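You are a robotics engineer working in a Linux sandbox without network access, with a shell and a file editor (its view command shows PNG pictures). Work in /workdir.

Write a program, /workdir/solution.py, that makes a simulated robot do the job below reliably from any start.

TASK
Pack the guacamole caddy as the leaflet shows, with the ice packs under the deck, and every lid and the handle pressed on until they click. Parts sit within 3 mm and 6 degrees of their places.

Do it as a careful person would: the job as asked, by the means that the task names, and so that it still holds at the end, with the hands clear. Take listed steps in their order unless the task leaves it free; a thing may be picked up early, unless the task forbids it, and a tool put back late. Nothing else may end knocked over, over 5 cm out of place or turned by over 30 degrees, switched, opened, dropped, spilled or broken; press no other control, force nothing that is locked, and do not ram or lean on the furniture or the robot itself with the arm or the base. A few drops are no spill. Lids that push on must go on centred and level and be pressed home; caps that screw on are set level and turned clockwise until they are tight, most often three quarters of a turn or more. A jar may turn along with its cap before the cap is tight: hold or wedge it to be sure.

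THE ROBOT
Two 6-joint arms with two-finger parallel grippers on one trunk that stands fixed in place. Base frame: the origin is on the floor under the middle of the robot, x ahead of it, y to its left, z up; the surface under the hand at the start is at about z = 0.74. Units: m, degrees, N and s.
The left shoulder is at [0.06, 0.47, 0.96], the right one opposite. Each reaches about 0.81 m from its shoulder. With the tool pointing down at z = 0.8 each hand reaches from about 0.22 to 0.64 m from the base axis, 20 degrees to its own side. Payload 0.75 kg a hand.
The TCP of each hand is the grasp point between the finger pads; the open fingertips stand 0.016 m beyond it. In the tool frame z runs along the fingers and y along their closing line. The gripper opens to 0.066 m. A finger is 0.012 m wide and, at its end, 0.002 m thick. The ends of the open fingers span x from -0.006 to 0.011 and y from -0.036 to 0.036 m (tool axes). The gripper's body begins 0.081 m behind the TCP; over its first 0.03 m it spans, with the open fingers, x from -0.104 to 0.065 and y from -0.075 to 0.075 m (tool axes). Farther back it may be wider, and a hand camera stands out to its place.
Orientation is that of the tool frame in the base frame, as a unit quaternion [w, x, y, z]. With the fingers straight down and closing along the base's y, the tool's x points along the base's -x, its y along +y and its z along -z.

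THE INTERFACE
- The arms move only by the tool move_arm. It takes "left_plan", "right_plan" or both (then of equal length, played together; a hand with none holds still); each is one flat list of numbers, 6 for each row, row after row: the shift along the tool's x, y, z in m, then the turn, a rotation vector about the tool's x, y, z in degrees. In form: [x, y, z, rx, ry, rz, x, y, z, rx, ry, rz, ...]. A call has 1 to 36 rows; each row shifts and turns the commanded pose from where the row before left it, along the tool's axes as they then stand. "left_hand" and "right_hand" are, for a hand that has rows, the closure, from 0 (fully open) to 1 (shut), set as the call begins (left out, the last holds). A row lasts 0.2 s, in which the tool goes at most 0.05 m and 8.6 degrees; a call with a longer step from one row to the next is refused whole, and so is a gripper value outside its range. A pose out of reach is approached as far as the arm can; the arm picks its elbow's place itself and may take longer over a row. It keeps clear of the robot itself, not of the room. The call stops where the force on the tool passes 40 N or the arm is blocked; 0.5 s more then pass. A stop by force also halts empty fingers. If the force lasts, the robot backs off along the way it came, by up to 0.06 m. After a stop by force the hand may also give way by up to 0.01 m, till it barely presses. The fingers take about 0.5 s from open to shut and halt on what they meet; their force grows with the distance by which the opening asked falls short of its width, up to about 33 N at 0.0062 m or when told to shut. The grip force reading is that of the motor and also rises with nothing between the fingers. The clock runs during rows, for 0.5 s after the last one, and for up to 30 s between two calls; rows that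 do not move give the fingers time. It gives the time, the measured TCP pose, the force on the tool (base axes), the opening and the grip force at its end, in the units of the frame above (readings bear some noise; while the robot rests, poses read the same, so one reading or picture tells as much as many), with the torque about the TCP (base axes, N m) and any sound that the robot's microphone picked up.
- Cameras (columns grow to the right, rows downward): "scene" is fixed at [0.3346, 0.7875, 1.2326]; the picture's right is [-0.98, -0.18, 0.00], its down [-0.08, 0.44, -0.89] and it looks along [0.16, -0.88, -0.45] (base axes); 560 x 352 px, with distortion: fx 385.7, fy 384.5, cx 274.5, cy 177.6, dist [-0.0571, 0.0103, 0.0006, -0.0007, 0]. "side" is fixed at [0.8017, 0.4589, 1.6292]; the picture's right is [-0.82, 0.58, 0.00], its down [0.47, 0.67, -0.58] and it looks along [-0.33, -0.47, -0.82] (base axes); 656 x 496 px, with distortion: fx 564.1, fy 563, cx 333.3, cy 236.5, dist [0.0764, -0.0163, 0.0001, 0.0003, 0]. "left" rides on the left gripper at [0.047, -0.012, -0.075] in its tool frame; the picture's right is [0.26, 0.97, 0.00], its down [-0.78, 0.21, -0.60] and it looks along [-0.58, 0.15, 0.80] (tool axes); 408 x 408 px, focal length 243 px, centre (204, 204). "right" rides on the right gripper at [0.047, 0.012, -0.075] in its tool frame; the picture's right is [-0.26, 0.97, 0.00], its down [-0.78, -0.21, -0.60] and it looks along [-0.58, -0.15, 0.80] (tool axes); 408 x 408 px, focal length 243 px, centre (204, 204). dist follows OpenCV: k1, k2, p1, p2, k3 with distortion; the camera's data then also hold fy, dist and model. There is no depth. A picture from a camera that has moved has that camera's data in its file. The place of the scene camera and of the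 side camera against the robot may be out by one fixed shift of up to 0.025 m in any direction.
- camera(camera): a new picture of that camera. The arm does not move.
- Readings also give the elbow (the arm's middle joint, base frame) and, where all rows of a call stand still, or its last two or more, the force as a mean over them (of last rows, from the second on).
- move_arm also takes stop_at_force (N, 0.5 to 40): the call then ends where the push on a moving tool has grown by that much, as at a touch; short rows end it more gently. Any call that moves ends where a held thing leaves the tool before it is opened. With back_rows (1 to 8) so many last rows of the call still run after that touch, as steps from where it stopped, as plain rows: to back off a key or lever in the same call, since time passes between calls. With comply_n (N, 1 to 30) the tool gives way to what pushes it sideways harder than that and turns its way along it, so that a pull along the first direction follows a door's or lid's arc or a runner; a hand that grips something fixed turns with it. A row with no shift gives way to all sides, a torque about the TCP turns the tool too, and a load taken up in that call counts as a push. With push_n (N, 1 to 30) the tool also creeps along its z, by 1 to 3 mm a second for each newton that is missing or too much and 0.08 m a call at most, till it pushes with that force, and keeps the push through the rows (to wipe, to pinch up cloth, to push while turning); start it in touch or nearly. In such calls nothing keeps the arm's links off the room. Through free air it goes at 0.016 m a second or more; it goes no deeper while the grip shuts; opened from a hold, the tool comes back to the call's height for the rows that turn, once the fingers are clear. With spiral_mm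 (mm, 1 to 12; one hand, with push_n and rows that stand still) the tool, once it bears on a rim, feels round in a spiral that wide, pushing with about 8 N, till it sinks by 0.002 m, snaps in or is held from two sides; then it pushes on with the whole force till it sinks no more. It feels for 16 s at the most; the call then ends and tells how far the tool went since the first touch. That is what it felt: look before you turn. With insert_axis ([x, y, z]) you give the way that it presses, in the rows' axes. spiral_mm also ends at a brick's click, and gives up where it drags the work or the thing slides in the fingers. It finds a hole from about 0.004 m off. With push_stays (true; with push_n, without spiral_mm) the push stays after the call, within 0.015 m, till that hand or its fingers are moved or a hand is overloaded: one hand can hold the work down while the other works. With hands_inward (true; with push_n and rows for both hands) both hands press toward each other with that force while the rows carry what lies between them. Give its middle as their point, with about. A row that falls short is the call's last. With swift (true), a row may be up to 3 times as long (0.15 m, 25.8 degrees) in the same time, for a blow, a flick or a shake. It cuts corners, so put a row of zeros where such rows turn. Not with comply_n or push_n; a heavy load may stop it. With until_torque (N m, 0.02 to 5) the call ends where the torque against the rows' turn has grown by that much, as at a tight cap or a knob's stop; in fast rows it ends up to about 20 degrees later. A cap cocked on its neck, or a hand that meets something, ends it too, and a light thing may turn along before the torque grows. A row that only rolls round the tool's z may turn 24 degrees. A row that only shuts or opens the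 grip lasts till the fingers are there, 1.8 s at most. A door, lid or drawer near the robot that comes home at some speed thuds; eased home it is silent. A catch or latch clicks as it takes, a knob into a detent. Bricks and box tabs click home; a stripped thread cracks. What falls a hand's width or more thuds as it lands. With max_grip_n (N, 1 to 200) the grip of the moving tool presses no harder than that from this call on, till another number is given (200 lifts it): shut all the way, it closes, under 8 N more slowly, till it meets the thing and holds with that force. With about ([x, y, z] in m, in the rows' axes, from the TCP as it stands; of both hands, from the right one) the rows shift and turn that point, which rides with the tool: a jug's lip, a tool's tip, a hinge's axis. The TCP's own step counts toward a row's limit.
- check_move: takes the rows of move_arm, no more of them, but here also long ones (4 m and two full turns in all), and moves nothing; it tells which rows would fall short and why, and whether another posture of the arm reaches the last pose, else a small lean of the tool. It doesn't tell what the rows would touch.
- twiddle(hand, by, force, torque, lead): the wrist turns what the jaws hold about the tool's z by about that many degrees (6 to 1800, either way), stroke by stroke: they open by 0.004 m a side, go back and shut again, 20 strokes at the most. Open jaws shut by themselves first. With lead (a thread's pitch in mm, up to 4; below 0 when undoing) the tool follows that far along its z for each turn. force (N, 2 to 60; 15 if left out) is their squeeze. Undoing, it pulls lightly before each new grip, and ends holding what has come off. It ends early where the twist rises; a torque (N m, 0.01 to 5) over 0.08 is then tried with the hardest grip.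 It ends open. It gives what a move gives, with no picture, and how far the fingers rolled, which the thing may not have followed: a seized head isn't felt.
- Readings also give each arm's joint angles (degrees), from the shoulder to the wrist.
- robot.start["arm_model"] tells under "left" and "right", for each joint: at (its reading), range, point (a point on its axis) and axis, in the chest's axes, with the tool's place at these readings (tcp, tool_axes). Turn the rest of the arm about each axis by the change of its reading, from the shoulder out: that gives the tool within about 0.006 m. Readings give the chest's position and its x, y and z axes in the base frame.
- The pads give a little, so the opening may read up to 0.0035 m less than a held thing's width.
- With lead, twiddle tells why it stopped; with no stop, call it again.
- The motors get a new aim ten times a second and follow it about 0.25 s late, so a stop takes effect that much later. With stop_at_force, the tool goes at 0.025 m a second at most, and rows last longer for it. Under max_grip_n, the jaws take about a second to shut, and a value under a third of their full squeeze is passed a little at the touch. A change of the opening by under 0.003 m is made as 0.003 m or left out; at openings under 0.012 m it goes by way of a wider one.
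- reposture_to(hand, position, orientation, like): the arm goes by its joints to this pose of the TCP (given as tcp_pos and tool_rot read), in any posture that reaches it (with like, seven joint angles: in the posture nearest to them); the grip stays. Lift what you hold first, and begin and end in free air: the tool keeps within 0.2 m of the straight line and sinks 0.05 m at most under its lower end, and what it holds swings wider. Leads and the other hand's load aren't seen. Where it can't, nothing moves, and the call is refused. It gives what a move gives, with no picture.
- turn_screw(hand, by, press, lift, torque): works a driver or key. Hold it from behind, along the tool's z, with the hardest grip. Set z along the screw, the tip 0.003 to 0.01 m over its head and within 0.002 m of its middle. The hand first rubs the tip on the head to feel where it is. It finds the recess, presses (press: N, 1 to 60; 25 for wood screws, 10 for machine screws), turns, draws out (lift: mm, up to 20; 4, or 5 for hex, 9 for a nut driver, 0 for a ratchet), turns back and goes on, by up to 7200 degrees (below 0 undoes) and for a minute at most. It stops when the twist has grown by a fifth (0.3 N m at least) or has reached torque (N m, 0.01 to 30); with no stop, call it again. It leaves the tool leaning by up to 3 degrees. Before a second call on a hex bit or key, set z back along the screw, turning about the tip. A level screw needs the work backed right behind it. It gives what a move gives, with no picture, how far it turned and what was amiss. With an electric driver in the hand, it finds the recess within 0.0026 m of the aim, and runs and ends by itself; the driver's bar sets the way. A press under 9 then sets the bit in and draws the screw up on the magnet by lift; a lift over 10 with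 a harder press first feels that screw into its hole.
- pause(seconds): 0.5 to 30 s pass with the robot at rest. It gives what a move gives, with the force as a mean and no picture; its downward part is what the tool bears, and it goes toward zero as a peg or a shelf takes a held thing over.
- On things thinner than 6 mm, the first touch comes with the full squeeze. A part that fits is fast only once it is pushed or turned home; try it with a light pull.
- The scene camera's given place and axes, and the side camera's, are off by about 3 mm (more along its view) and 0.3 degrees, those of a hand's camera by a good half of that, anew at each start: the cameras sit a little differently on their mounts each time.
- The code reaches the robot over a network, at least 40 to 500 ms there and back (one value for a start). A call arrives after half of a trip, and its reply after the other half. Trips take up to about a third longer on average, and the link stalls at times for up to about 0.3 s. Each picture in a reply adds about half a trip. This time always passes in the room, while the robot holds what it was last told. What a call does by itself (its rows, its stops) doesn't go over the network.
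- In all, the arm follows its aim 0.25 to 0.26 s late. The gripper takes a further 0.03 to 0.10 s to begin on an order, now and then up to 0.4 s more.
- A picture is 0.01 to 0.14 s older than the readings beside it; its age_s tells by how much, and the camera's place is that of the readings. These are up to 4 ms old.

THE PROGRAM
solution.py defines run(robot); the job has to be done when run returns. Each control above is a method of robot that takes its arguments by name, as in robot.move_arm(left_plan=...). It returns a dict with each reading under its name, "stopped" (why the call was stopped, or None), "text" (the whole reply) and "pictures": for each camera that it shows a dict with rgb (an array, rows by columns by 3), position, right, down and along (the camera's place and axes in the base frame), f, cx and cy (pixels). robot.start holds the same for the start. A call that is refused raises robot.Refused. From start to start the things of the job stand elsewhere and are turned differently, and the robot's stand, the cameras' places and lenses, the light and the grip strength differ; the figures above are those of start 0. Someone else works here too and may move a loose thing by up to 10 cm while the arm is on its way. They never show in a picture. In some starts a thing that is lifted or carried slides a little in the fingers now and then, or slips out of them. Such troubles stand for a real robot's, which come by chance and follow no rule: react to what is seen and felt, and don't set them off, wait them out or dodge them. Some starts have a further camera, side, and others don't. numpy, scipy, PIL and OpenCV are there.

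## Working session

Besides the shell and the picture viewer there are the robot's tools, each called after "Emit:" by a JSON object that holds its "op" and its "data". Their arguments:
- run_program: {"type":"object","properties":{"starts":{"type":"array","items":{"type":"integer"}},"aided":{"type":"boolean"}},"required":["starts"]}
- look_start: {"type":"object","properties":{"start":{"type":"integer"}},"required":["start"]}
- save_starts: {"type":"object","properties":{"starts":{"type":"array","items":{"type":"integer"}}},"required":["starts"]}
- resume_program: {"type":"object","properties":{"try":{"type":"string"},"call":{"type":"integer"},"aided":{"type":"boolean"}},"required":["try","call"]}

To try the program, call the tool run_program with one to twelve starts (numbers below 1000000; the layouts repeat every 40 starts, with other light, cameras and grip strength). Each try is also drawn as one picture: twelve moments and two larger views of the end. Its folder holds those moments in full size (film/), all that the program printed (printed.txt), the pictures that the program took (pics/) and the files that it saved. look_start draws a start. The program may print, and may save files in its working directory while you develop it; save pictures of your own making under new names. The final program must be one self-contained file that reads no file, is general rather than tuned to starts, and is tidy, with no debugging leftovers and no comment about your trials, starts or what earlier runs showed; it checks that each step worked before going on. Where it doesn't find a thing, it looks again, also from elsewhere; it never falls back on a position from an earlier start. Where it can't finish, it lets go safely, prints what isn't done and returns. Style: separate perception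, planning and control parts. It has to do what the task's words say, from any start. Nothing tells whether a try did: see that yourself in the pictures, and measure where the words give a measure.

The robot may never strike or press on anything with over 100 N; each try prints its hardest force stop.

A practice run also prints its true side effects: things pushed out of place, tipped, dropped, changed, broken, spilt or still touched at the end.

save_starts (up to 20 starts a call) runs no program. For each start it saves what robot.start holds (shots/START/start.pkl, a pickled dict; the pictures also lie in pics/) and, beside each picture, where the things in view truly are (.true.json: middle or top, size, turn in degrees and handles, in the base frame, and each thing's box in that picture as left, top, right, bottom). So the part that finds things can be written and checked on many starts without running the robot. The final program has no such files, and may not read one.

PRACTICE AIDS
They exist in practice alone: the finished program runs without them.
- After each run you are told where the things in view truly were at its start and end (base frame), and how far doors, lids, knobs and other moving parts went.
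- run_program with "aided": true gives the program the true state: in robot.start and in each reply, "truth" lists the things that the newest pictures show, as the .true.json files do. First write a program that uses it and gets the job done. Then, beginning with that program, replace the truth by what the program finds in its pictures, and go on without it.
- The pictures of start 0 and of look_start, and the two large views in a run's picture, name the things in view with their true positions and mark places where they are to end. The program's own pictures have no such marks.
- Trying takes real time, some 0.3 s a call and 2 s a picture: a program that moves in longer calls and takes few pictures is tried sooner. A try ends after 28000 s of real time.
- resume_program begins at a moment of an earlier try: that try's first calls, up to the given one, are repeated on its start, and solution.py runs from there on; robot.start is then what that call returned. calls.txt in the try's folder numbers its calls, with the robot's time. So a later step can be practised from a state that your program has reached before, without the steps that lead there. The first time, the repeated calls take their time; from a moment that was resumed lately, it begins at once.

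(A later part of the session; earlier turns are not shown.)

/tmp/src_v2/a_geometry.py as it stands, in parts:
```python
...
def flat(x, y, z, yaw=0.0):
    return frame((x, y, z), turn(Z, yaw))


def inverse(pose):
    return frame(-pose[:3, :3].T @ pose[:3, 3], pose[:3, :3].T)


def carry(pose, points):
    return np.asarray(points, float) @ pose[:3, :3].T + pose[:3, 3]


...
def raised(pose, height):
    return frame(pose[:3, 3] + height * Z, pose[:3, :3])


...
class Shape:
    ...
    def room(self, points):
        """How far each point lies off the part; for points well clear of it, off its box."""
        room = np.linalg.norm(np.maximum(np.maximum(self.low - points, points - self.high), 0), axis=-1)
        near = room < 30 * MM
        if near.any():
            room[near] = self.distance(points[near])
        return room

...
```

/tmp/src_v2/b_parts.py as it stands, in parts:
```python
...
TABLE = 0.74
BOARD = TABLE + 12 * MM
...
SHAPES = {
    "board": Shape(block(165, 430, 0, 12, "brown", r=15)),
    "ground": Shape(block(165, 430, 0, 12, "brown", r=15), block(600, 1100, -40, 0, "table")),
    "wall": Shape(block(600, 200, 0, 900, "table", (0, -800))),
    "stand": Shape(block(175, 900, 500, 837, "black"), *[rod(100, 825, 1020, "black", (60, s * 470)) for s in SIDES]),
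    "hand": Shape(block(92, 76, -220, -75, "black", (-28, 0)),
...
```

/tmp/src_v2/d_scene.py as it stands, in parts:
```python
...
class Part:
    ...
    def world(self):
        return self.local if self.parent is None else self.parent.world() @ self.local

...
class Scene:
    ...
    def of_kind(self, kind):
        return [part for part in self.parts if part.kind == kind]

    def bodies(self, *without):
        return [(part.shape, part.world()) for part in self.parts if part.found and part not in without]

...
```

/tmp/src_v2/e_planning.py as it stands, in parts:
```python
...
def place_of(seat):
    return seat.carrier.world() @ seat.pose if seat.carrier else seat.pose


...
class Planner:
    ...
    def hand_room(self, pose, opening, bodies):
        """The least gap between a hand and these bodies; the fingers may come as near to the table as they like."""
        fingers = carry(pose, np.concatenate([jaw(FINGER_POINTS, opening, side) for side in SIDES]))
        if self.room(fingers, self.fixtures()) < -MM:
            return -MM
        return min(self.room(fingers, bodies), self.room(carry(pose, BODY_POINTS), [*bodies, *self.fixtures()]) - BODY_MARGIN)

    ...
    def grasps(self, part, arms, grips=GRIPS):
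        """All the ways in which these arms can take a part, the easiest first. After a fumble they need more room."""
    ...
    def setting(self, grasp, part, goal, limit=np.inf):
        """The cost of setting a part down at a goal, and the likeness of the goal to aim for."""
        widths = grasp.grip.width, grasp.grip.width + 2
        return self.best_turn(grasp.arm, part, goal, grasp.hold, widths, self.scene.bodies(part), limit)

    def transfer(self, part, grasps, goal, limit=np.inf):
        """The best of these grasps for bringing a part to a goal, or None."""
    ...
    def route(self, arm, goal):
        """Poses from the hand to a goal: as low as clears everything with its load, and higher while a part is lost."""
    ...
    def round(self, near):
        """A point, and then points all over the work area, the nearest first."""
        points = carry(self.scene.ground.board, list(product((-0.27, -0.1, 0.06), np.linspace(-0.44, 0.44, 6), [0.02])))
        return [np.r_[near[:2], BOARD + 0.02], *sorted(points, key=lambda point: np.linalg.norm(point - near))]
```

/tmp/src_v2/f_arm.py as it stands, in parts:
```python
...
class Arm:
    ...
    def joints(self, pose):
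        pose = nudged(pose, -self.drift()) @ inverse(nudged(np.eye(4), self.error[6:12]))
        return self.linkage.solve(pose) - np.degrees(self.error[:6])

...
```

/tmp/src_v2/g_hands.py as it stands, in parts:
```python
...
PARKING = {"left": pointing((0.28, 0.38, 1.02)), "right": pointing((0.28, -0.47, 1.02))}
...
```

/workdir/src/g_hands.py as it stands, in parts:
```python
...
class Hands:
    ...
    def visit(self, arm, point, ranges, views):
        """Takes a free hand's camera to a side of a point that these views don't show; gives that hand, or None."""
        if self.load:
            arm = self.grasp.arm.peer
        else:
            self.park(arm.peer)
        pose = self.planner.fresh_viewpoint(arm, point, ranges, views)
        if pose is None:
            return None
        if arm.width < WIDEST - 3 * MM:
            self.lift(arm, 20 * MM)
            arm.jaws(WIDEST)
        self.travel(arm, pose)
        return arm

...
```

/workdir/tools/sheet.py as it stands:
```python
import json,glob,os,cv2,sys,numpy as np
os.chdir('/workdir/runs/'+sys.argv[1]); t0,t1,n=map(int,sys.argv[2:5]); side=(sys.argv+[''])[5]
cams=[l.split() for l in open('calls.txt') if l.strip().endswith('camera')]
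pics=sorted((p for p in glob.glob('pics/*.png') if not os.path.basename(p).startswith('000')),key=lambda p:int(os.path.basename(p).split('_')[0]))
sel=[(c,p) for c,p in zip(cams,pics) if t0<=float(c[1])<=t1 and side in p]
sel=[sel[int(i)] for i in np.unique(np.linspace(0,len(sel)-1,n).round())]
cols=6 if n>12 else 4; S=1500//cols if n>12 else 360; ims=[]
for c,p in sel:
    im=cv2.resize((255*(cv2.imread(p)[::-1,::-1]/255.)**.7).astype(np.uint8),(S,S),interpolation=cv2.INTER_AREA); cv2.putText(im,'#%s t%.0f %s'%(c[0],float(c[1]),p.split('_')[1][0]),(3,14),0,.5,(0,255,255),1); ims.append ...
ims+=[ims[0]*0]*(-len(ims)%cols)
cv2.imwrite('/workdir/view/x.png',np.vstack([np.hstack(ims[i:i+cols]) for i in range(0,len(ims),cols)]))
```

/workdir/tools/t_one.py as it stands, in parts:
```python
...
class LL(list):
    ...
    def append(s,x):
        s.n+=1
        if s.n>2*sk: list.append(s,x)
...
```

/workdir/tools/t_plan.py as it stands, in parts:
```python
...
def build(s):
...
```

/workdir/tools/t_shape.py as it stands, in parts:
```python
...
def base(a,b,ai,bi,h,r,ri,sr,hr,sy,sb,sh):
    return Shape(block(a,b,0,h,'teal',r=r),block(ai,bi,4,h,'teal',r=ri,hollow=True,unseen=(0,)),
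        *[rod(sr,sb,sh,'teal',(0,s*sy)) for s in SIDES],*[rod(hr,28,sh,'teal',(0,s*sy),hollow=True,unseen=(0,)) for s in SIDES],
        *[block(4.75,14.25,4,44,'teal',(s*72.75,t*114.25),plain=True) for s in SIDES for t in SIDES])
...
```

Emit:
{"op": "run_program", "data": {"starts": [108,109,110,111,112,113,114,115,116,117,118,119], "aided": false}}

```text
start 108: the program ran to its end; ended at 1186 s after 637 calls; force stops 0; side effects: none; picture: runs/048_start108/film.png
truly, at the start (base frame, m): blue ice pack middle [0.47, 0.304, 0.761], turned 129.0 degrees; blue ice pack middle [0.5, 0.12, 0.761], turned 0.0 degrees; white cup deck middle [0.65, 0.195, 0.765], turned -90.0 degrees; guacamole tub middle [0.359, 0.119, 0.767], turned 8.0 degrees; red tomato cup middle [0.63, -0.305, 0.777], turned -90.0 degrees; purple onion cup middle [0.712, -0.305, 0.777], turned -90.0 degrees; green cilantro cup middle [0.63, -0.39, 0.777], turned -90.0 degrees; yellow corn cup middle [0.696, -0.42, 0.777], turned 171.0 degrees; orange chili shaker middle [0.59, -0.455, 0.8], turned -90.0 degrees; green tub cover middle [0.416, -0.059, 0.762], turned -14.0 degrees; white cup lid middle [0.534, -0.301, 0.764], turned 178.0 degrees; white cup lid middle [0.546, -0.392, 0.764], turned -90.0 degrees; white cup lid middle [0.459, -0.305, 0.764], turned -90.0 degrees; white cup lid middle [0.436, -0.209, 0.764], turned -127.0 degrees; carrying handle middle [0.59, -0.508, 0.825], turned 0.0 degrees; long walnut board middle [0.59, -0.1, 0.758], turned -90.0 degrees
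truly, at the end (base frame, m): blue ice pack middle [0.562, -0.178, 0.765], turned -63.0 degrees; blue ice pack middle [0.492, -0.037, 0.765], turned -63.0 degrees; white cup deck middle [0.527, -0.108, 0.8], turned -63.0 degrees; guacamole tub middle [0.491, -0.034, 0.803], turned 117.0 degrees; red tomato cup middle [0.567, -0.105, 0.803], turned -61.0 degrees; purple onion cup middle [0.6, -0.17, 0.803], turned -75.0 degrees; green cilantro cup middle [0.503, -0.138, 0.803], turned -62.0 degrees; yellow corn cup middle [0.535, -0.203, 0.803], turned -132.0 degrees; orange chili shaker middle [0.513, -0.082, 0.804], turned 42.0 degrees; green tub cover middle [0.491, -0.034, 0.834], turned -63.0 degrees; white cup lid middle [0.503, -0.137, 0.834], turned -95.0 degrees; white cup lid middle [0.535, -0.203, 0.834], turned -49.0 degrees; white cup lid middle [0.6, -0.17, 0.834], turned -93.0 degrees; white cup lid middle [0.567, -0.105, 0.834], turned -86.0 degrees; carrying handle middle [0.527, -0.108, 0.855], turned 117.0 degrees; red tape gun middle [0.424, 0.569, 0.769], turned 10.0 degrees
Trying again: the ice is not where it was
The caddy is packed.

start 109: the program ran to its end; ended at 1107 s after 559 calls; force stops 0; side effects: none; picture: runs/048_start109/film.png
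truly, at the start (base frame, m): blue ice pack middle [0.509, 0.308, 0.761], turned 28.0 degrees; blue ice pack middle [0.481, 0.171, 0.761], turned 13.0 degrees; white cup deck middle [0.65, 0.195, 0.765], turned -90.0 degrees; guacamole tub middle [0.467, 0.026, 0.777], turned 0.0 degrees; red tomato cup middle [0.63, -0.305, 0.777], turned -90.0 degrees; purple onion cup middle [0.705, -0.298, 0.777], turned -2.0 degrees; green cilantro cup middle [0.63, -0.39, 0.777], turned -90.0 degrees; yellow corn cup middle [0.712, -0.39, 0.777], turned -90.0 degrees; orange chili shaker middle [0.59, -0.455, 0.8], turned -90.0 degrees; green tub cover middle [0.443, -0.16, 0.764], turned -53.0 degrees; white cup lid middle [0.546, -0.305, 0.764], turned -90.0 degrees; white cup lid middle [0.546, -0.392, 0.764], turned -90.0 degrees; white cup lid middle [0.414, -0.315, 0.761], turned 51.0 degrees; white cup lid middle [0.445, -0.406, 0.764], turned -102.0 degrees; carrying handle middle [0.59, -0.508, 0.825], turned 0.0 degrees; long walnut board middle [0.59, -0.1, 0.758], turned -90.0 degrees
truly, at the end (base frame, m): blue ice pack middle [0.494, -0.057, 0.765], turned -73.0 degrees; blue ice pack middle [0.538, -0.205, 0.765], turned -73.0 degrees; white cup deck middle [0.516, -0.13, 0.8], turned -73.0 degrees; guacamole tub middle [0.491, -0.052, 0.803], turned -73.0 degrees; red tomato cup middle [0.555, -0.135, 0.803], turned -72.0 degrees; purple onion cup middle [0.577, -0.205, 0.803], turned -15.0 degrees; green cilantro cup middle [0.486, -0.156, 0.803], turned -72.0 degrees; yellow corn cup middle [0.508, -0.225, 0.803], turned -103.0 degrees; orange chili shaker middle [0.507, -0.103, 0.804], turned 32.0 degrees; green tub cover middle [0.491, -0.052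, 0.834], turned -73.0 degrees; white cup lid middle [0.486, -0.156, 0.834], turned 33.0 degrees; white cup lid middle [0.508, -0.225, 0.834], turned -42.0 degrees; white cup lid middle [0.555, -0.135, 0.834], turned -83.0 degrees; white cup lid middle [0.577, -0.205, 0.834], turned -71.0 degrees; carrying handle middle [0.515, -0.131, 0.855], turned 107.0 degrees; red tape gun middle [0.424, 0.569, 0.769], turned 10.0 degrees
The caddy is packed.

start 110: the program ran to its end; ended at 1149 s after 630 calls; force stops 0; side effects: none; picture: runs/048_start110/film.png
truly, at the start (base frame, m): blue ice pack middle [0.426, 0.271, 0.761], turned -15.0 degrees; blue ice pack middle [0.499, 0.128, 0.761], turned 159.0 degrees; white cup deck middle [0.65, 0.145, 0.765], turned -90.0 degrees; guacamole tub middle [0.444, -0.079, 0.777], turned -132.0 degrees; red tomato cup middle [0.63, -0.355, 0.777], turned -90.0 degrees; purple onion cup middle [0.712, -0.355, 0.777], turned -90.0 degrees; green cilantro cup middle [0.63, -0.44, 0.777], turned -90.0 degrees; yellow corn cup middle [0.732, -0.437, 0.777], turned 158.0 degrees; orange chili shaker middle [0.59, -0.505, 0.8], turned -90.0 degrees; green tub cover middle [0.431, -0.232, 0.764], turned -166.0 degrees; white cup lid middle [0.546, -0.355, 0.764], turned -90.0 degrees; white cup lid middle [0.546, -0.442, 0.764], turned -90.0 degrees; white cup lid middle [0.459, -0.355, 0.764], turned -90.0 degrees; white cup lid middle [0.437, -0.437, 0.764], turned -23.0 degrees; carrying handle middle [0.59, -0.558, 0.825], turned 0.0 degrees; long walnut board middle [0.59, -0.15, 0.758], turned -90.0 degrees
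truly, at the end (base frame, m): blue ice pack middle [0.547, -0.229, 0.765], turned -62.0 degrees; blue ice pack middle [0.475, -0.093, 0.765], turned 118.0 degrees; white cup deck middle [0.511, -0.16, 0.8], turned -62.0 degrees; guacamole tub middle [0.473, -0.087, 0.803], turned 118.0 degrees; red tomato cup middle [0.55, -0.157, 0.803], turned -77.0 degrees; purple onion cup middle [0.584, -0.221, 0.803], turned -74.0 degrees; green cilantro cup middle [0.486, -0.191, 0.803], turned -76.0 degrees; yellow corn cup middle [0.521, -0.255, 0.803], turned 142.0 degrees; orange chili shaker middle [0.496, -0.135, 0.804], turned -152.0 degrees; green tub cover middle [0.473, -0.087, 0.834], turned 118.0 degrees; white cup lid middle [0.486, -0.191, 0.834], turned -77.0 degrees; white cup lid middle [0.521, -0.255, 0.834], turned -47.0 degrees; white cup lid middle [0.584, -0.221, 0.834], turned -76.0 degrees; white cup lid middle [0.55, -0.157, 0.834], turned 5.0 degrees; carrying handle middle [0.51, -0.161, 0.855], turned 118.0 degrees; red tape gun middle [0.424, 0.519, 0.769], turned 10.0 degrees
The caddy is packed.

start 111: the program ran to its end; ended at 1149 s after 684 calls; force stops 0; side effects: none; picture: runs/048_start111/film.png
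truly, at the start (base frame, m): blue ice pack middle [0.41, 0.153, 0.758], turned -13.0 degrees; blue ice pack middle [0.5, 0.12, 0.761], turned 0.0 degrees; white cup deck middle [0.65, 0.195, 0.765], turned -90.0 degrees; guacamole tub middle [0.446, -0.014, 0.777], turned 82.0 degrees; red tomato cup middle [0.63, -0.305, 0.777], turned -90.0 degrees; purple onion cup middle [0.712, -0.305, 0.777], turned -90.0 degrees; green cilantro cup middle [0.63, -0.39, 0.777], turned -90.0 degrees; yellow corn cup middle [0.712, -0.39, 0.777], turned -90.0 degrees; orange chili shaker middle [0.59, -0.455, 0.8], turned -90.0 degrees; green tub cover middle [0.415, -0.171, 0.762], turned -94.0 degrees; white cup lid middle [0.546, -0.305, 0.764], turned -90.0 degrees; white cup lid middle [0.546, -0.392, 0.764], turned -90.0 degrees; white cup lid middle [0.446, -0.287, 0.764], turned 17.0 degrees; white cup lid middle [0.416, -0.388, 0.761], turned -165.0 degrees; carrying handle middle [0.59, -0.508, 0.825], turned 0.0 degrees; long walnut board middle [0.59, -0.1, 0.758], turned -90.0 degrees
truly, at the end (base frame, m): blue ice pack middle [0.549, -0.189, 0.765], turned -61.0 degrees; blue ice pack middle [0.473, -0.055, 0.765], turned -61.0 degrees; white cup deck middle [0.51, -0.121, 0.8], turned -61.0 degrees; guacamole tub middle [0.469, -0.049, 0.803], turned 119.0 degrees; red tomato cup middle [0.549, -0.117, 0.803], turned -57.0 degrees; purple onion cup middle [0.584, -0.181, 0.803], turned -74.0 degrees; green cilantro cup middle [0.487, -0.152, 0.803], turned -60.0 degrees; yellow corn cup middle [0.522, -0.215, 0.803], turned -59.0 degrees; orange chili shaker middle [0.496, -0.095, 0.804], turned 44.0 degrees; green tub cover middle [0.469, -0.049,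 0.834], turned 120.0 degrees; white cup lid middle [0.487, -0.152, 0.834], turned -1.0 degrees; white cup lid middle [0.522, -0.215, 0.834], turned -45.0 degrees; white cup lid middle [0.584, -0.181, 0.834], turned 16.0 degrees; white cup lid middle [0.549, -0.117, 0.834], turned 27.0 degrees; carrying handle middle [0.51, -0.122, 0.855], turned 119.0 degrees; red tape gun middle [0.424, 0.569, 0.769], turned 10.0 degrees
Trying again: the tub left the fingers
The caddy is packed.

start 112: the program ran to its end; ended at 1623 s after 828 calls; force stops 0; side effects: none; picture: runs/048_start112/film.png
truly, at the start (base frame, m): blue ice pack middle [0.401, 0.205, 0.758], turned -122.0 degrees; blue ice pack middle [0.48, 0.084, 0.761], turned -128.0 degrees; white cup deck middle [0.65, 0.145, 0.765], turned -90.0 degrees; guacamole tub middle [0.397, -0.057, 0.77], turned -1.0 degrees; red tomato cup middle [0.63, -0.355, 0.777], turned -90.0 degrees; purple onion cup middle [0.723, -0.361, 0.777], turned 70.0 degrees; green cilantro cup middle [0.63, -0.44, 0.777], turned -90.0 degrees; yellow corn cup middle [0.712, -0.44, 0.777], turned -90.0 degrees; orange chili shaker middle [0.59, -0.505, 0.8], turned -90.0 degrees; green tub cover middle [0.472, -0.228, 0.764], turned 0.0 degrees; white cup lid middle [0.546, -0.355, 0.764], turned -90.0 degrees; white cup lid middle [0.546, -0.442, 0.764], turned -90.0 degrees; white cup lid middle [0.437, -0.353, 0.764], turned 80.0 degrees; white cup lid middle [0.459, -0.442, 0.764], turned -90.0 degrees; carrying handle middle [0.59, -0.558, 0.825], turned 0.0 degrees; long walnut board middle [0.59, -0.15, 0.758], turned -90.0 degrees
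truly, at the end (base frame, m): blue ice pack middle [0.549, -0.24, 0.765], turned 118.0 degrees; blue ice pack middle [0.476, -0.103, 0.765], turned 118.0 degrees; white cup deck middle [0.513, -0.17, 0.8], turned -62.0 degrees; guacamole tub middle [0.475, -0.097, 0.803], turned -62.0 degrees; red tomato cup middle [0.553, -0.167, 0.803], turned -89.0 degrees; purple onion cup middle [0.587, -0.231, 0.803], turned 99.0 degrees; green cilantro cup middle [0.489, -0.202, 0.803], turned -74.0 degrees; yellow corn cup middle [0.524, -0.265, 0.803], turned -62.0 degrees; orange chili shaker middle [0.499, -0.145, 0.804], turned -152.0 degrees; green tub cover middle [0.475, -0.097, 0.834], turned -62.0 degrees; white cup lid middle [0.489, -0.202, 0.834], turned -36.0 degrees; white cup lid middle [0.524, -0.265, 0.834], turned -47.0 degrees; white cup lid middle [0.553, -0.167, 0.834], turned 80.0 degrees; white cup lid middle [0.587, -0.231, 0.834], turned -68.0 degrees; carrying handle middle [0.513, -0.171, 0.855], turned 118.0 degrees; red tape gun middle [0.424, 0.519, 0.769], turned 10.0 degrees
Trying again: the cover left the fingers
Trying again: the ice is not where it was
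Trying again: the ice left the fingers
Trying again: the deck sticks 17 mm above its place
The caddy is packed.

start 113: the program ran to its end; ended at 913 s after 427 calls; force stops 0; side effects: none; picture: runs/048_start113/film.png
truly, at the start (base frame, m): blue ice pack middle [0.406, 0.275, 0.757], turned -171.0 degrees; blue ice pack middle [0.47, 0.153, 0.761], turned -83.0 degrees; white cup deck middle [0.65, 0.245, 0.765], turned -90.0 degrees; guacamole tub middle [0.443, 0.031, 0.777], turned 94.0 degrees; red tomato cup middle [0.63, -0.255, 0.777], turned -90.0 degrees; purple onion cup middle [0.726, -0.262, 0.777], turned 154.0 degrees; green cilantro cup middle [0.63, -0.34, 0.777], turned -90.0 degrees; yellow corn cup middle [0.712, -0.34, 0.777], turned -90.0 degrees; orange chili shaker middle [0.59, -0.405, 0.8], turned -90.0 degrees; green tub cover middle [0.472, -0.128, 0.764], turned 0.0 degrees; white cup lid middle [0.546, -0.255, 0.764], turned -90.0 degrees; white cup lid middle [0.546, -0.342, 0.764], turned -90.0 degrees; white cup lid middle [0.413, -0.262, 0.76], turned 17.0 degrees; white cup lid middle [0.418, -0.379, 0.762], turned 36.0 degrees; carrying handle middle [0.59, -0.458, 0.825], turned 0.0 degrees; long walnut board middle [0.59, -0.05, 0.758], turned -90.0 degrees
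truly, at the end (base frame, m): blue ice pack middle [0.54, -0.208, 0.765], turned 108.0 degrees; blue ice pack middle [0.491, -0.061, 0.765], turned 109.0 degrees; white cup deck middle [0.515, -0.133, 0.8], turned -71.0 degrees; guacamole tub middle [0.49, -0.055, 0.803], turned -71.0 degrees; red tomato cup middle [0.796, -0.373, 0.765], turned -72.0 degrees; purple onion cup middle [0.908, -0.302, 0.765], turned 27.0 degrees; green cilantro cup middle [0.706, -0.425, 0.777], turned -125.0 degrees; yellow corn cup middle [0.753, -0.41, 0.777], turned -125.0 degrees; orange chili shaker middle [0.59, -0.405, 0.8], turned -90.0 degrees; green tub cover middle [0.324, -0.431, 0.752], turned -150.0 degrees; white cup lid middle [0.388, -0.52, 0.752], turned -86.0 degrees; white cup lid middle [0.532, -0.37, 0.764], turned -119.0 degrees; white cup lid middle [0.413, -0.262, 0.76], turned 17.0 degrees; white cup lid middle [0.418, -0.379, 0.762], turned 36.0 degrees; carrying handle middle [0.59, -0.458, 0.825], turned 0.0 degrees; red tape gun middle [0.424, 0.619, 0.769], turned 10.0 degrees
Trying again: the place for the ice is not where it was
Trying again: the ice can't be brought there as it is held
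Trying again: the red is nowhere to be seen
Trying again: the red can't be reached
Trying again: the red can't be reached
Trying again: the red can't be reached
Trying again: the red can't be reached
Trying again: the red can't be reached
Trying again: the red can't be reached
Trying again: the red can't be reached
Trying again: the red can't be reached
Trying again: the red can't be reached
Trying again: the red can't be reached
Trying again: the red can't be reached
Not packed: red, purple, green, yellow, cover, lid, lid, lid, lid, shaker, handle.

start 114: the program ran to its end; ended at 1061 s after 589 calls; force stops 0; side effects: none; picture: runs/048_start114/film.png
truly, at the start (base frame, m): blue ice pack middle [0.419, 0.275, 0.76], turned -55.0 degrees; blue ice pack middle [0.418, 0.116, 0.76], turned -46.0 degrees; white cup deck middle [0.65, 0.195, 0.765], turned -90.0 degrees; guacamole tub middle [0.472, -0.022, 0.777], turned 0.0 degrees; red tomato cup middle [0.63, -0.305, 0.777], turned -90.0 degrees; purple onion cup middle [0.712, -0.305, 0.777], turned -90.0 degrees; green cilantro cup middle [0.63, -0.39, 0.777], turned -90.0 degrees; yellow corn cup middle [0.706, -0.416, 0.777], turned 135.0 degrees; orange chili shaker middle [0.59, -0.455, 0.8], turned -90.0 degrees; green tub cover middle [0.456, -0.145, 0.764], turned 78.0 degrees; white cup lid middle [0.546, -0.305, 0.764], turned -90.0 degrees; white cup lid middle [0.546, -0.392, 0.764], turned -90.0 degrees; white cup lid middle [0.447, -0.273, 0.764], turned 157.0 degrees; white cup lid middle [0.459, -0.392, 0.764], turned -90.0 degrees; carrying handle middle [0.59, -0.508, 0.825], turned 0.0 degrees; long walnut board middle [0.59, -0.1, 0.758], turned -90.0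 degrees
truly, at the end (base frame, m): blue ice pack middle [0.473, -0.053, 0.765], turned 118.0 degrees; blue ice pack middle [0.546, -0.188, 0.765], turned -62.0 degrees; white cup deck middle [0.51, -0.12, 0.8], turned -62.0 degrees; guacamole tub middle [0.472, -0.046, 0.803], turned -62.0 degrees; red tomato cup middle [0.55, -0.116, 0.803], turned -62.0 degrees; purple onion cup middle [0.584, -0.181, 0.803], turned -77.0 degrees; green cilantro cup middle [0.486, -0.15, 0.803], turned -61.0 degrees; yellow corn cup middle [0.52, -0.214, 0.803], turned 177.0 degrees; orange chili shaker middle [0.496, -0.095, 0.804], turned 43.0 degrees; green tub cover middle [0.472, -0.046, 0.834], turned -62.0 degrees; white cup lid middle [0.486, -0.15, 0.834], turned -18.0 degrees; white cup lid middle [0.52, -0.214, 0.834], turned -47.0 degrees; white cup lid middle [0.55, -0.116, 0.834], turned 171.0 degrees; white cup lid middle [0.584, -0.181, 0.834], turned -77.0 degrees; carrying handle middle [0.509, -0.121, 0.855], turned 118.0 degrees; red tape gun middle [0.424, 0.569, 0.769], turned 10.0 degrees
The caddy is packed.

start 115: the program ran to its end; ended at 1200 s after 664 calls; force stops 0; side effects: none; picture: runs/048_start115/film.png
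truly, at the start (base frame, m): blue ice pack middle [0.391, 0.199, 0.757], turned -107.0 degrees; blue ice pack middle [0.5, 0.12, 0.761], turned 0.0 degrees; white cup deck middle [0.65, 0.195, 0.765], turned -90.0 degrees; guacamole tub middle [0.415, -0.013, 0.775], turned -147.0 degrees; red tomato cup middle [0.63, -0.305, 0.777], turned -90.0 degrees; purple onion cup middle [0.712, -0.305, 0.777], turned -90.0 degrees; green cilantro cup middle [0.634, -0.378, 0.777], turned 26.0 degrees; yellow corn cup middle [0.71, -0.419, 0.777], turned 83.0 degrees; orange chili shaker middle [0.59, -0.455, 0.8], turned -90.0 degrees; green tub cover middle [0.472, -0.162, 0.764], turned -9.0 degrees; white cup lid middle [0.538, -0.316, 0.764], turned 83.0 degrees; white cup lid middle [0.546, -0.392, 0.764], turned -90.0 degrees; white cup lid middle [0.418, -0.291, 0.762], turned 137.0 degrees; white cup lid middle [0.459, -0.392, 0.764], turned -90.0 degrees; carrying handle middle [0.59, -0.508, 0.825], turned 0.0 degrees; long walnut board middle [0.59, -0.1, 0.758], turned -90.0 degrees
truly, at the end (base frame, m): blue ice pack middle [0.547, -0.221, 0.765], turned -69.0 degrees; blue ice pack middle [0.49, -0.078, 0.765], turned -69.0 degrees; white cup deck middle [0.518, -0.148, 0.8], turned -69.0 degrees; guacamole tub middle [0.488, -0.071, 0.803], turned 111.0 degrees; red tomato cup middle [0.558, -0.149, 0.803], turned -98.0 degrees; purple onion cup middle [0.584, -0.217, 0.803], turned -84.0 degrees; green cilantro cup middle [0.49, -0.177, 0.803], turned 48.0 degrees; yellow corn cup middle [0.517, -0.244, 0.803], turned 76.0 degrees; orange chili shaker middle [0.507, -0.122, 0.804], turned 34.0 degrees; green tub cover middle [0.488, -0.071, 0.834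], turned -69.0 degrees; white cup lid middle [0.49, -0.177, 0.834], turned -152.0 degrees; white cup lid middle [0.517, -0.244, 0.834], turned -54.0 degrees; white cup lid middle [0.558, -0.149, 0.834], turned -6.0 degrees; white cup lid middle [0.584, -0.217, 0.834], turned -83.0 degrees; carrying handle middle [0.518, -0.15, 0.855], turned 111.0 degrees
The caddy is packed.

start 116: the program ran to its end; ended at 1460 s after 728 calls; force stops 0; side effects: none; picture: runs/048_start116/film.png
truly, at the start (base frame, m): blue ice pack middle [0.469, 0.312, 0.761], turned -51.0 degrees; blue ice pack middle [0.458, 0.119, 0.761], turned -124.0 degrees; white cup deck middle [0.65, 0.195, 0.765], turned -90.0 degrees; guacamole tub middle [0.437, -0.053, 0.777], turned -176.0 degrees; red tomato cup middle [0.63, -0.305, 0.777], turned -90.0 degrees; purple onion cup middle [0.712, -0.305, 0.777], turned -90.0 degrees; green cilantro cup middle [0.63, -0.39, 0.777], turned -90.0 degrees; yellow corn cup middle [0.712, -0.39, 0.777], turned -90.0 degrees; orange chili shaker middle [0.59, -0.455, 0.8], turned -90.0 degrees; green tub cover middle [0.412, -0.199, 0.761], turned -5.0 degrees; white cup lid middle [0.546, -0.305, 0.764], turned -90.0 degrees; white cup lid middle [0.546, -0.392, 0.764], turned -90.0 degrees; white cup lid middle [0.459, -0.305, 0.764], turned -90.0 degrees; white cup lid middle [0.459, -0.392, 0.764], turned -90.0 degrees; carrying handle middle [0.59, -0.508, 0.825], turned 0.0 degrees; long walnut board middle [0.59, -0.1, 0.758], turned -90.0 degrees
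truly, at the end (base frame, m): blue ice pack middle [0.48, -0.053, 0.765], turned 117.0 degrees; blue ice pack middle [0.551, -0.19, 0.765], turned 117.0 degrees; white cup deck middle [0.515, -0.122, 0.8], turned -63.0 degrees; guacamole tub middle [0.477, -0.049, 0.803], turned 117.0 degrees; red tomato cup middle [0.555, -0.12, 0.803], turned -61.0 degrees; purple onion cup middle [0.588, -0.183, 0.803], turned -77.0 degrees; green cilantro cup middle [0.49, -0.152, 0.803], turned -99.0 degrees; yellow corn cup middle [0.523, -0.217, 0.803], turned -65.0 degrees; orange chili shaker middle [0.501, -0.096, 0.804], turned 43.0 degrees; green tub cover middle [0.477, -0.049, 0.834], turned 117.0 degrees; white cup lid middle [0.49, -0.152, 0.834], turned -41.0 degrees; white cup lid middle [0.523, -0.217, 0.834], turned -49.0 degrees; white cup lid middle [0.555, -0.12, 0.834], turned -61.0 degrees; white cup lid middle [0.588, -0.183, 0.834], turned -78.0 degrees; carrying handle middle [0.515, -0.122, 0.855], turned 117.0 degrees; red tape gun middle [0.424, 0.569, 0.769], turned 10.0 degrees
Trying again: the green is not where it was
The caddy is packed.

start 117: the program ran to its end; ended at 1212 s after 682 calls; force stops 0; side effects: none; picture: runs/048_start117/film.png
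truly, at the start (base frame, m): blue ice pack middle [0.493, 0.31, 0.761], turned 75.0 degrees; blue ice pack middle [0.439, 0.173, 0.761], turned 123.0 degrees; white cup deck middle [0.65, 0.195, 0.765], turned -90.0 degrees; guacamole tub middle [0.472, -0.022, 0.777], turned 0.0 degrees; red tomato cup middle [0.63, -0.305, 0.777], turned -90.0 degrees; purple onion cup middle [0.724, -0.315, 0.777], turned -76.0 degrees; green cilantro cup middle [0.63, -0.39, 0.777], turned -90.0 degrees; yellow corn cup middle [0.708, -0.427, 0.777], turned 20.0 degrees; orange chili shaker middle [0.59, -0.455, 0.8], turned -90.0 degrees; green tub cover middle [0.449, -0.166, 0.764], turned 99.0 degrees; white cup lid middle [0.546, -0.305, 0.764], turned -90.0 degrees; white cup lid middle [0.546, -0.392, 0.764], turned -90.0 degrees; white cup lid middle [0.459, -0.305, 0.764], turned -90.0 degrees; white cup lid middle [0.464, -0.426, 0.764], turned -134.0 degrees; carrying handle middle [0.59, -0.508, 0.825], turned 0.0 degrees; long walnut board middle [0.59, -0.1, 0.758], turned -90.0 degrees
truly, at the end (base frame, m): blue ice pack middle [0.491, -0.047, 0.765], turned -73.0 degrees; blue ice pack middle [0.536, -0.195, 0.765], turned -73.0 degrees; white cup deck middle [0.512, -0.122, 0.8], turned -73.0 degrees; guacamole tub middle [0.488, -0.043, 0.803], turned -73.0 degrees; red tomato cup middle [0.552, -0.126, 0.803], turned -69.0 degrees; purple onion cup middle [0.573, -0.196, 0.803], turned -29.0 degrees; green cilantro cup middle [0.482, -0.148, 0.803], turned -72.0 degrees; yellow corn cup middle [0.505, -0.216, 0.803], turned 129.0 degrees; orange chili shaker middle [0.503, -0.094, 0.804], turned 32.0 degrees; green tub cover middle [0.488, -0.043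, 0.834], turned -72.0 degrees; white cup lid middle [0.482, -0.148, 0.834], turned -147.0 degrees; white cup lid middle [0.505, -0.216, 0.834], turned -41.0 degrees; white cup lid middle [0.552, -0.126, 0.834], turned -87.0 degrees; white cup lid middle [0.573, -0.196, 0.834], turned 123.0 degrees; carrying handle middle [0.513, -0.121, 0.855], turned 107.0 degrees; red tape gun middle [0.424, 0.569, 0.769], turned 10.0 degrees
Trying again: the deck left the fingers
The caddy is packed.

start 118: the program ran to its end; ended at 1328 s after 680 calls; force stops 0; side effects: none; picture: runs/048_start118/film.png
truly, at the start (base frame, m): blue ice pack middle [0.48, 0.321, 0.761], turned -112.0 degrees; blue ice pack middle [0.5, 0.12, 0.761], turned 0.0 degrees; white cup deck middle [0.65, 0.195, 0.765], turned -90.0 degrees; guacamole tub middle [0.427, -0.016, 0.777], turned -163.0 degrees; red tomato cup middle [0.63, -0.305, 0.777], turned -90.0 degrees; purple onion cup middle [0.724, -0.303, 0.777], turned -141.0 degrees; green cilantro cup middle [0.63, -0.39, 0.777], turned -90.0 degrees; yellow corn cup middle [0.729, -0.431, 0.777], turned -146.0 degrees; orange chili shaker middle [0.59, -0.455, 0.8], turned -90.0 degrees; green tub cover middle [0.458, -0.15, 0.764], turned -89.0 degrees; white cup lid middle [0.546, -0.305, 0.764], turned -90.0 degrees; white cup lid middle [0.546, -0.392, 0.764], turned -90.0 degrees; white cup lid middle [0.459, -0.305, 0.764], turned -90.0 degrees; white cup lid middle [0.415, -0.426, 0.761], turned 20.0 degrees; carrying handle middle [0.59, -0.508, 0.825], turned 0.0 degrees; long walnut board middle [0.59, -0.1, 0.758], turned -90.0 degrees
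truly, at the end (base frame, m): blue ice pack middle [0.538, -0.196, 0.765], turned 107.0 degrees; blue ice pack middle [0.491, -0.049, 0.765], turned -72.0 degrees; white cup deck middle [0.514, -0.121, 0.8], turned -72.0 degrees; guacamole tub middle [0.489, -0.043, 0.803], turned 107.0 degrees; red tomato cup middle [0.553, -0.125, 0.803], turned -72.0 degrees; purple onion cup middle [0.575, -0.194, 0.803], turned -154.0 degrees; green cilantro cup middle [0.484, -0.147, 0.803], turned -70.0 degrees; yellow corn cup middle [0.507, -0.216, 0.803], turned -37.0 degrees; orange chili shaker middle [0.505, -0.094, 0.804], turned 31.0 degrees; green tub cover middle [0.489, -0.043, 0.834], turned 107.0 degrees; white cup lid middle [0.484, -0.147, 0.834], turned -144.0 degrees; white cup lid middle [0.507, -0.216, 0.834], turned -42.0 degrees; white cup lid middle [0.575, -0.194, 0.834], turned -103.0 degrees; white cup lid middle [0.553, -0.125, 0.834], turned -85.0 degrees; carrying handle middle [0.514, -0.122, 0.855], turned 108.0 degrees
The caddy is packed.

start 119: the program ran to its end; ended at 1222 s after 675 calls; force stops 0; side effects: none; picture: runs/048_start119/film.png
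truly, at the start (base frame, m): blue ice pack middle [0.404, 0.257, 0.757], turned -157.0 degrees; blue ice pack middle [0.466, 0.114, 0.761], turned -31.0 degrees; white cup deck middle [0.65, 0.195, 0.765], turned -90.0 degrees; guacamole tub middle [0.41, -0.022, 0.775], turned -85.0 degrees; red tomato cup middle [0.637, -0.297, 0.777], turned -157.0 degrees; purple onion cup middle [0.712, -0.305, 0.777], turned -90.0 degrees; green cilantro cup middle [0.63, -0.39, 0.777], turned -90.0 degrees; yellow corn cup middle [0.734, -0.421, 0.777], turned -37.0 degrees; orange chili shaker middle [0.59, -0.455, 0.8], turned -90.0 degrees; green tub cover middle [0.467, -0.144, 0.764], turned 35.0 degrees; white cup lid middle [0.546, -0.305, 0.764], turned -90.0 degrees; white cup lid middle [0.546, -0.392, 0.764], turned -90.0 degrees; white cup lid middle [0.459, -0.305, 0.764], turned -90.0 degrees; white cup lid middle [0.459, -0.392, 0.764], turned -90.0 degrees; carrying handle middle [0.59, -0.508, 0.825], turned 0.0 degrees; long walnut board middle [0.59, -0.1, 0.758], turned -90.0 degrees
truly, at the end (base frame, m): blue ice pack middle [0.548, -0.193, 0.765], turned 117.0 degrees; blue ice pack middle [0.479, -0.055, 0.765], turned -63.0 degrees; white cup deck middle [0.513, -0.123, 0.8], turned -63.0 degrees; guacamole tub middle [0.475, -0.05, 0.803], turned -63.0 degrees; red tomato cup middle [0.553, -0.121, 0.803], turned -129.0 degrees; purple onion cup middle [0.584, -0.185, 0.803], turned -77.0 degrees; green cilantro cup middle [0.489, -0.154, 0.803], turned -59.0 degrees; yellow corn cup middle [0.521, -0.218, 0.803], turned -39.0 degrees; orange chili shaker middle [0.499, -0.098, 0.804], turned 43.0 degrees; green tub cover middle [0.475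, -0.05, 0.834], turned 117.0 degrees; white cup lid middle [0.489, -0.154, 0.834], turned -17.0 degrees; white cup lid middle [0.521, -0.218, 0.834], turned -48.0 degrees; white cup lid middle [0.553, -0.121, 0.834], turned -77.0 degrees; white cup lid middle [0.584, -0.185, 0.834], turned -76.0 degrees; carrying handle middle [0.513, -0.124, 0.855], turned 117.0 degrees
The caddy is packed.
```

```bash
cd /workdir/runs/048_start113 && ls film && python - <<'EOF'
import cv2,glob,numpy as np
fs=sorted(glob.glob('film/*.png'))
ims=[]
for f in fs[2:11]:
    im=cv2.imread(f); h,w=im.shape[:2]; im=im[int(h*.25):int(h*.8),int(w*.15):int(w*.72)]; im=cv2.resize(im,(480,290),interpolation=cv2.INTER_CUBIC); cv2.putText(im,f[5:-4],(3,14),0,.5,(0,255,255),1); ims.append(im)
cv2.imwrite('/workdir/view/x.png',np.vstack([np.hstack(ims[i:i+3]) for i in (0,3,6)]))
EOF
```

```text
00_0s.png
01_26s.png
02_81s.png
03_108s.png
04_164s.png
05_210s.png
06_289s.png
07_363s.png
08_512s.png
09_637s.png
10_834s.png
11_913s.png
```

View /workdir/view/x.png

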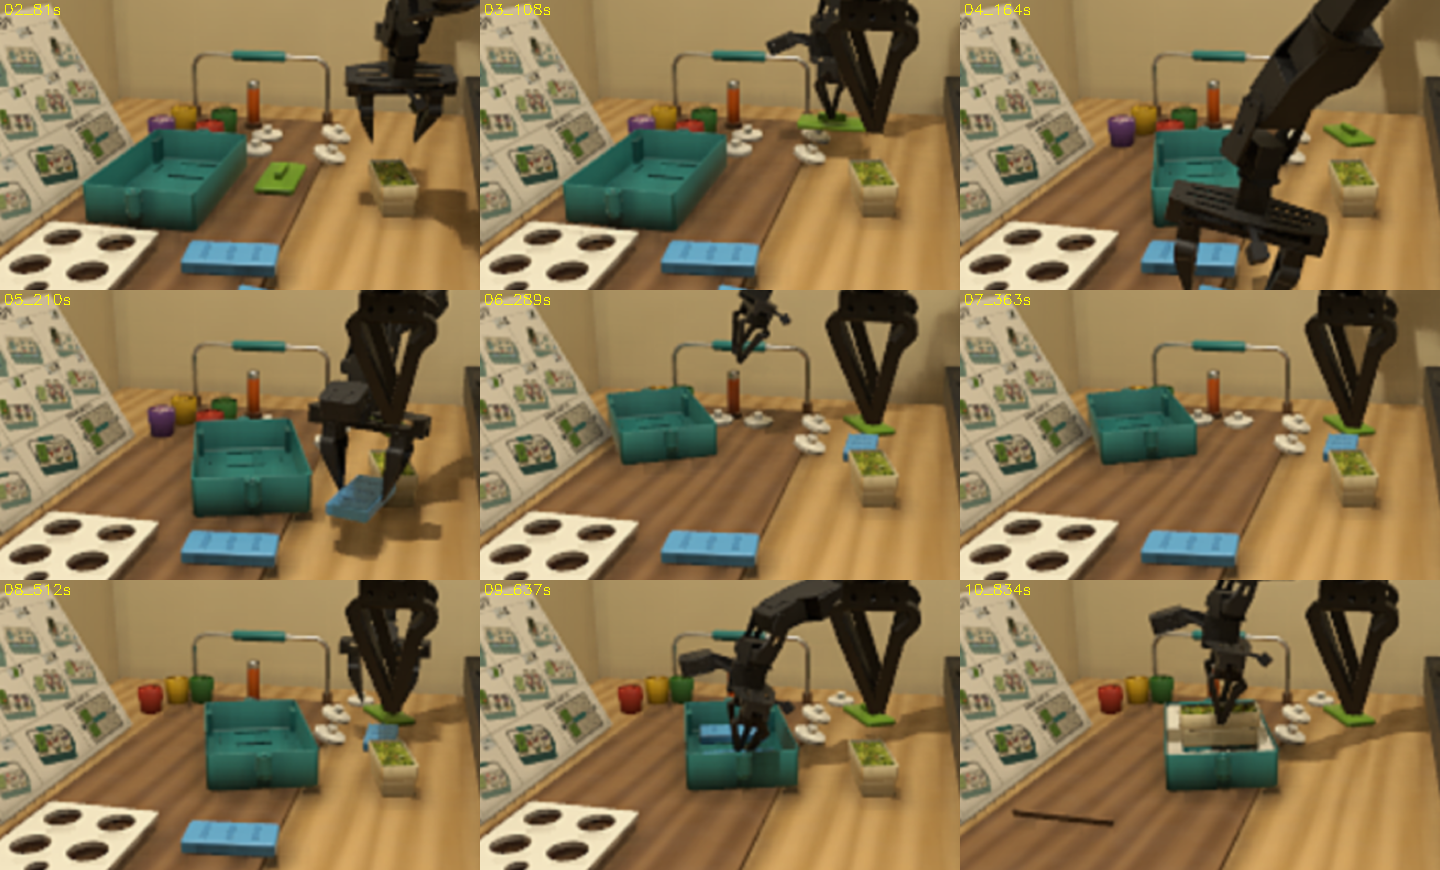

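```bash
cd /workdir/tools && python sheet.py 048_start113 215 295 12; awk '$2>215 && $2<290' ../runs/048_start113/calls.txt | tr '\n' ';' | sed 's/ s move_arm/m/g; s/ s camera/C/g'
```

```text
96 215.9m;97 221.2m;98 221.4C;99 223.7m;100 223.9C;101 226.5m;102 226.7C;103 229.7m;104 233.3m;105 233.5C;106 237.2m;107 237.4C;108 241.6m;109 241.8C;110 246.7m;111 246.9C;112 249.9m;113 250.1C;114 255.2m;115 255.4C;116 260.0m;117 260.2C;118 266.9m;119 271.3m;120 271.5C;121 273.9m;122 275.6m;123 277.3m;124 278.7m;125 281.6m;126 281.8C;127 283.9m;128 285.0m;129 289.4m;130 289.6C;
```

View /workdir/view/x.png

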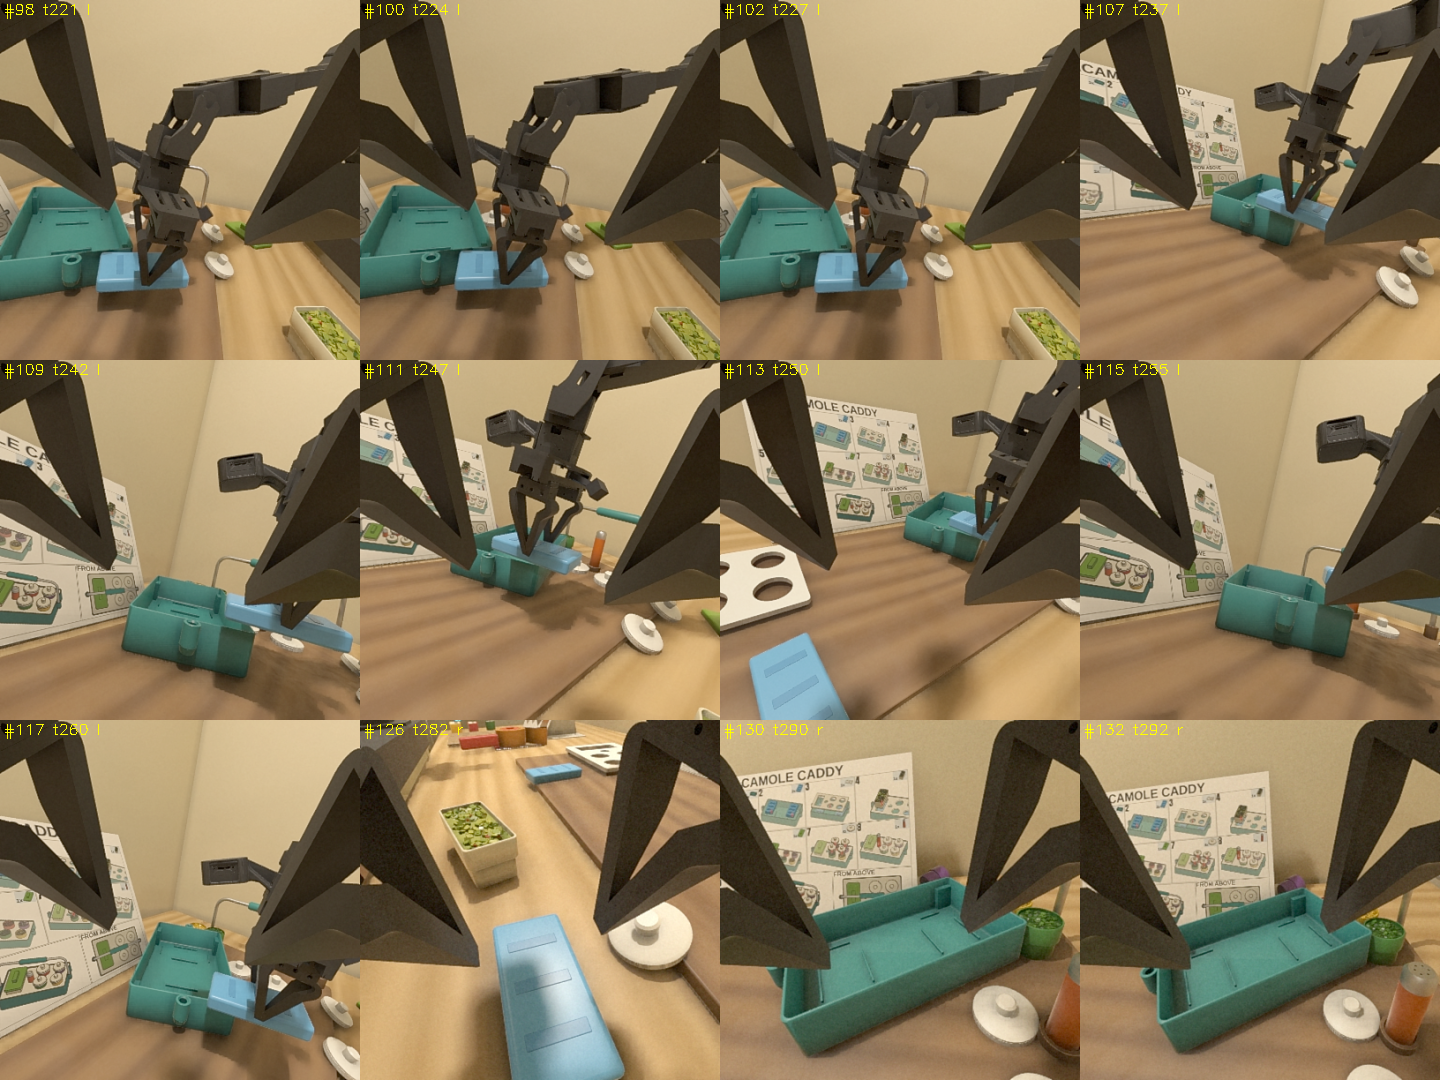

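```bash
cd /workdir && sed -n '/^class Shape/,$p' src/a_geometry.py; cd tools; cat > x.py <<'EOF'
from t_plan import *
print({k:len(v.hull) for k,v in SHAPES.items()})
P=build(33); sc=P.scene; arm=P.right; pl=P.planner; base=sc.base; base.local=flat(.52,-.08,BOARD,20)
for p in sc.parts:
    if p.kind in('tub','cover'): p.found=True; p.local=flat(.3,-.45+.1*(p.kind=='tub'),TABLE)
ice=sc.of_kind('ice')[0]; seat=P.seats[0]; rng=np.random.default_rng(0); low=n=0
P.left.q=P.left.joints(PARKING['left']); t0=time.time()
for _ in range(300):
    ice.parent=None; ice.local=flat(rng.uniform(.28,.36),rng.uniform(-.1,.02),TABLE,rng.uniform(90,150))
    seat=P.seats[rng.integers(2)]
    g=pl.transfer(ice,pl.grasps(ice,[arm])[:3],place_of(seat))
    if g is None: continue
    like=pl.setting(g,ice,place_of(seat))[1]
    arm.q=arm.joints(raised(ice.world()@g.hold,.045)); arm.width=.054; ice.parent=arm; ice.local=inverse(g.hold)
    goal=raised(place_of(seat)@like,.035)@g.hold; poses=pl.route(arm,goal); n+=1
    if max(p[2,3] for p in poses)<goal[2,3]+.012:
        low+=1
        if low<3: print('low route; rooms',[round(1000*min(pl.hand_room(p,.054,sc.bodies(ice)),pl.room(carry(p@ice.local,ice.shape.hull),sc.bodies(ice))),1) for p in [arm.world()]+poses])
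print(low,n,time.time()-t0)
EOF
python x.py
```

```text
class Shape:
    """A part's form: lofts in the part's frame, whose origin is the middle of its foot.

    hull is points all over its surface, and core is points just under it."""

    def __init__(self, *lofts):
        self.lofts = lofts
        self.points = np.concatenate([loft.points for loft in lofts])
        self.low, self.high = self.points.min(0), self.points.max(0)
        self.middle, self.colour = (self.low + self.high) / 2, lofts[0].colour
        drawn = [loft for loft in lofts if not loft.plain]
        self.lines = [np.concatenate([loft.lines[i] for loft in drawn]) for i in range(5)]
        self.colours = np.concatenate([[loft.colour] * len(loft.lines[0]) for loft in drawn])
        hull = np.concatenate([np.linspace(a, b, int(np.linalg.norm(b - a) / (12 * MM)) + 1, endpoint=False)
                               for a, b in zip(*self.lines[:2])])
        self.hull = hull[np.unique(np.round(hull / (8 * MM)), axis=0, return_index=True)[1]]
        core = np.random.default_rng(0).uniform(self.low, self.high, (8000, 3))
        self.core = core[np.abs(self.distance(core) + 2.5 * MM) < MM][:150]

    def distance(self, points):
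        total = np.full(points.shape[:-1], np.inf)
        for loft in self.lofts:
            d = loft.distance(points)
            total = np.maximum(total, -d) if loft.hollow else np.minimum(total, d)
        return total

    def room(self, points):
        """How far each point lies off the part; for points well clear of it, off its box."""
        room = np.linalg.norm(np.maximum(np.maximum(self.low - points, points - self.high), 0), axis=-1)
        near = room < 30 * MM
        if near.any():
            room[near] = self.distance(points[near])
        return room

    def blocks(self, eye, points):
        """Which of the points (in this part's frame) the part hides from the eye."""
        way = eye - points
        length = np.linalg.norm(way, axis=1)
        way = way / length[:, None]
        safe = np.where(np.abs(way) < 1e-9, 1e-9, way)
        t0, t1 = (self.low - points) / safe, (self.high - points) / safe
        enter = np.maximum(np.minimum(t0, t1).max(1), 1 * MM)
        leave = np.minimum(np.maximum(t0, t1).min(1), length)
        hit = np.flatnonzero(leave > enter)
        hidden = np.zeros(len(points), bool)
        if len(hit):
            counts = np.ceil((leave - enter)[hit] / (1.5 * MM)).astype(int)
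            ray = np.repeat(hit, counts)
            index = np.arange(counts.sum()) - np.repeat(np.cumsum(counts) - counts, counts)
            probes = points[ray] + way[ray] * (enter[ray] + (index + 0.5) * 1.5 * MM)[:, None]
            hidden[ray[self.distance(probes) < -0.25 * MM]] = True
        return hidden
{'board': 412, 'ground': 1580, 'wall': 836, 'stand': 2686, 'hand': 346, 'base': 318, 'deck': 412, 'ice': 72, 'tub': 138, 'cover': 108, 'lid': 72, 'shaker': 72, 'handle': 268, 'red': 152, 'purple': 152, 'green': 152, 'yellow': 152}
low route; rooms [np.float64(-1.2), np.float64(-0.1), np.float64(-0.8), np.float64(-1.5), np.float64(-1.3), np.float64(-0.2), np.float64(0.7), np.float64(-0.6), np.float64(0.5), np.float64(1.0)]
low route; rooms [np.float64(18.7), np.float64(-0.5), np.float64(0.7), np.float64(-0.8), np.float64(0.1), np.float64(0.5), np.float64(-0.8), np.float64(0.5), np.float64(1.0)]
6 140 89.86962938308716
```

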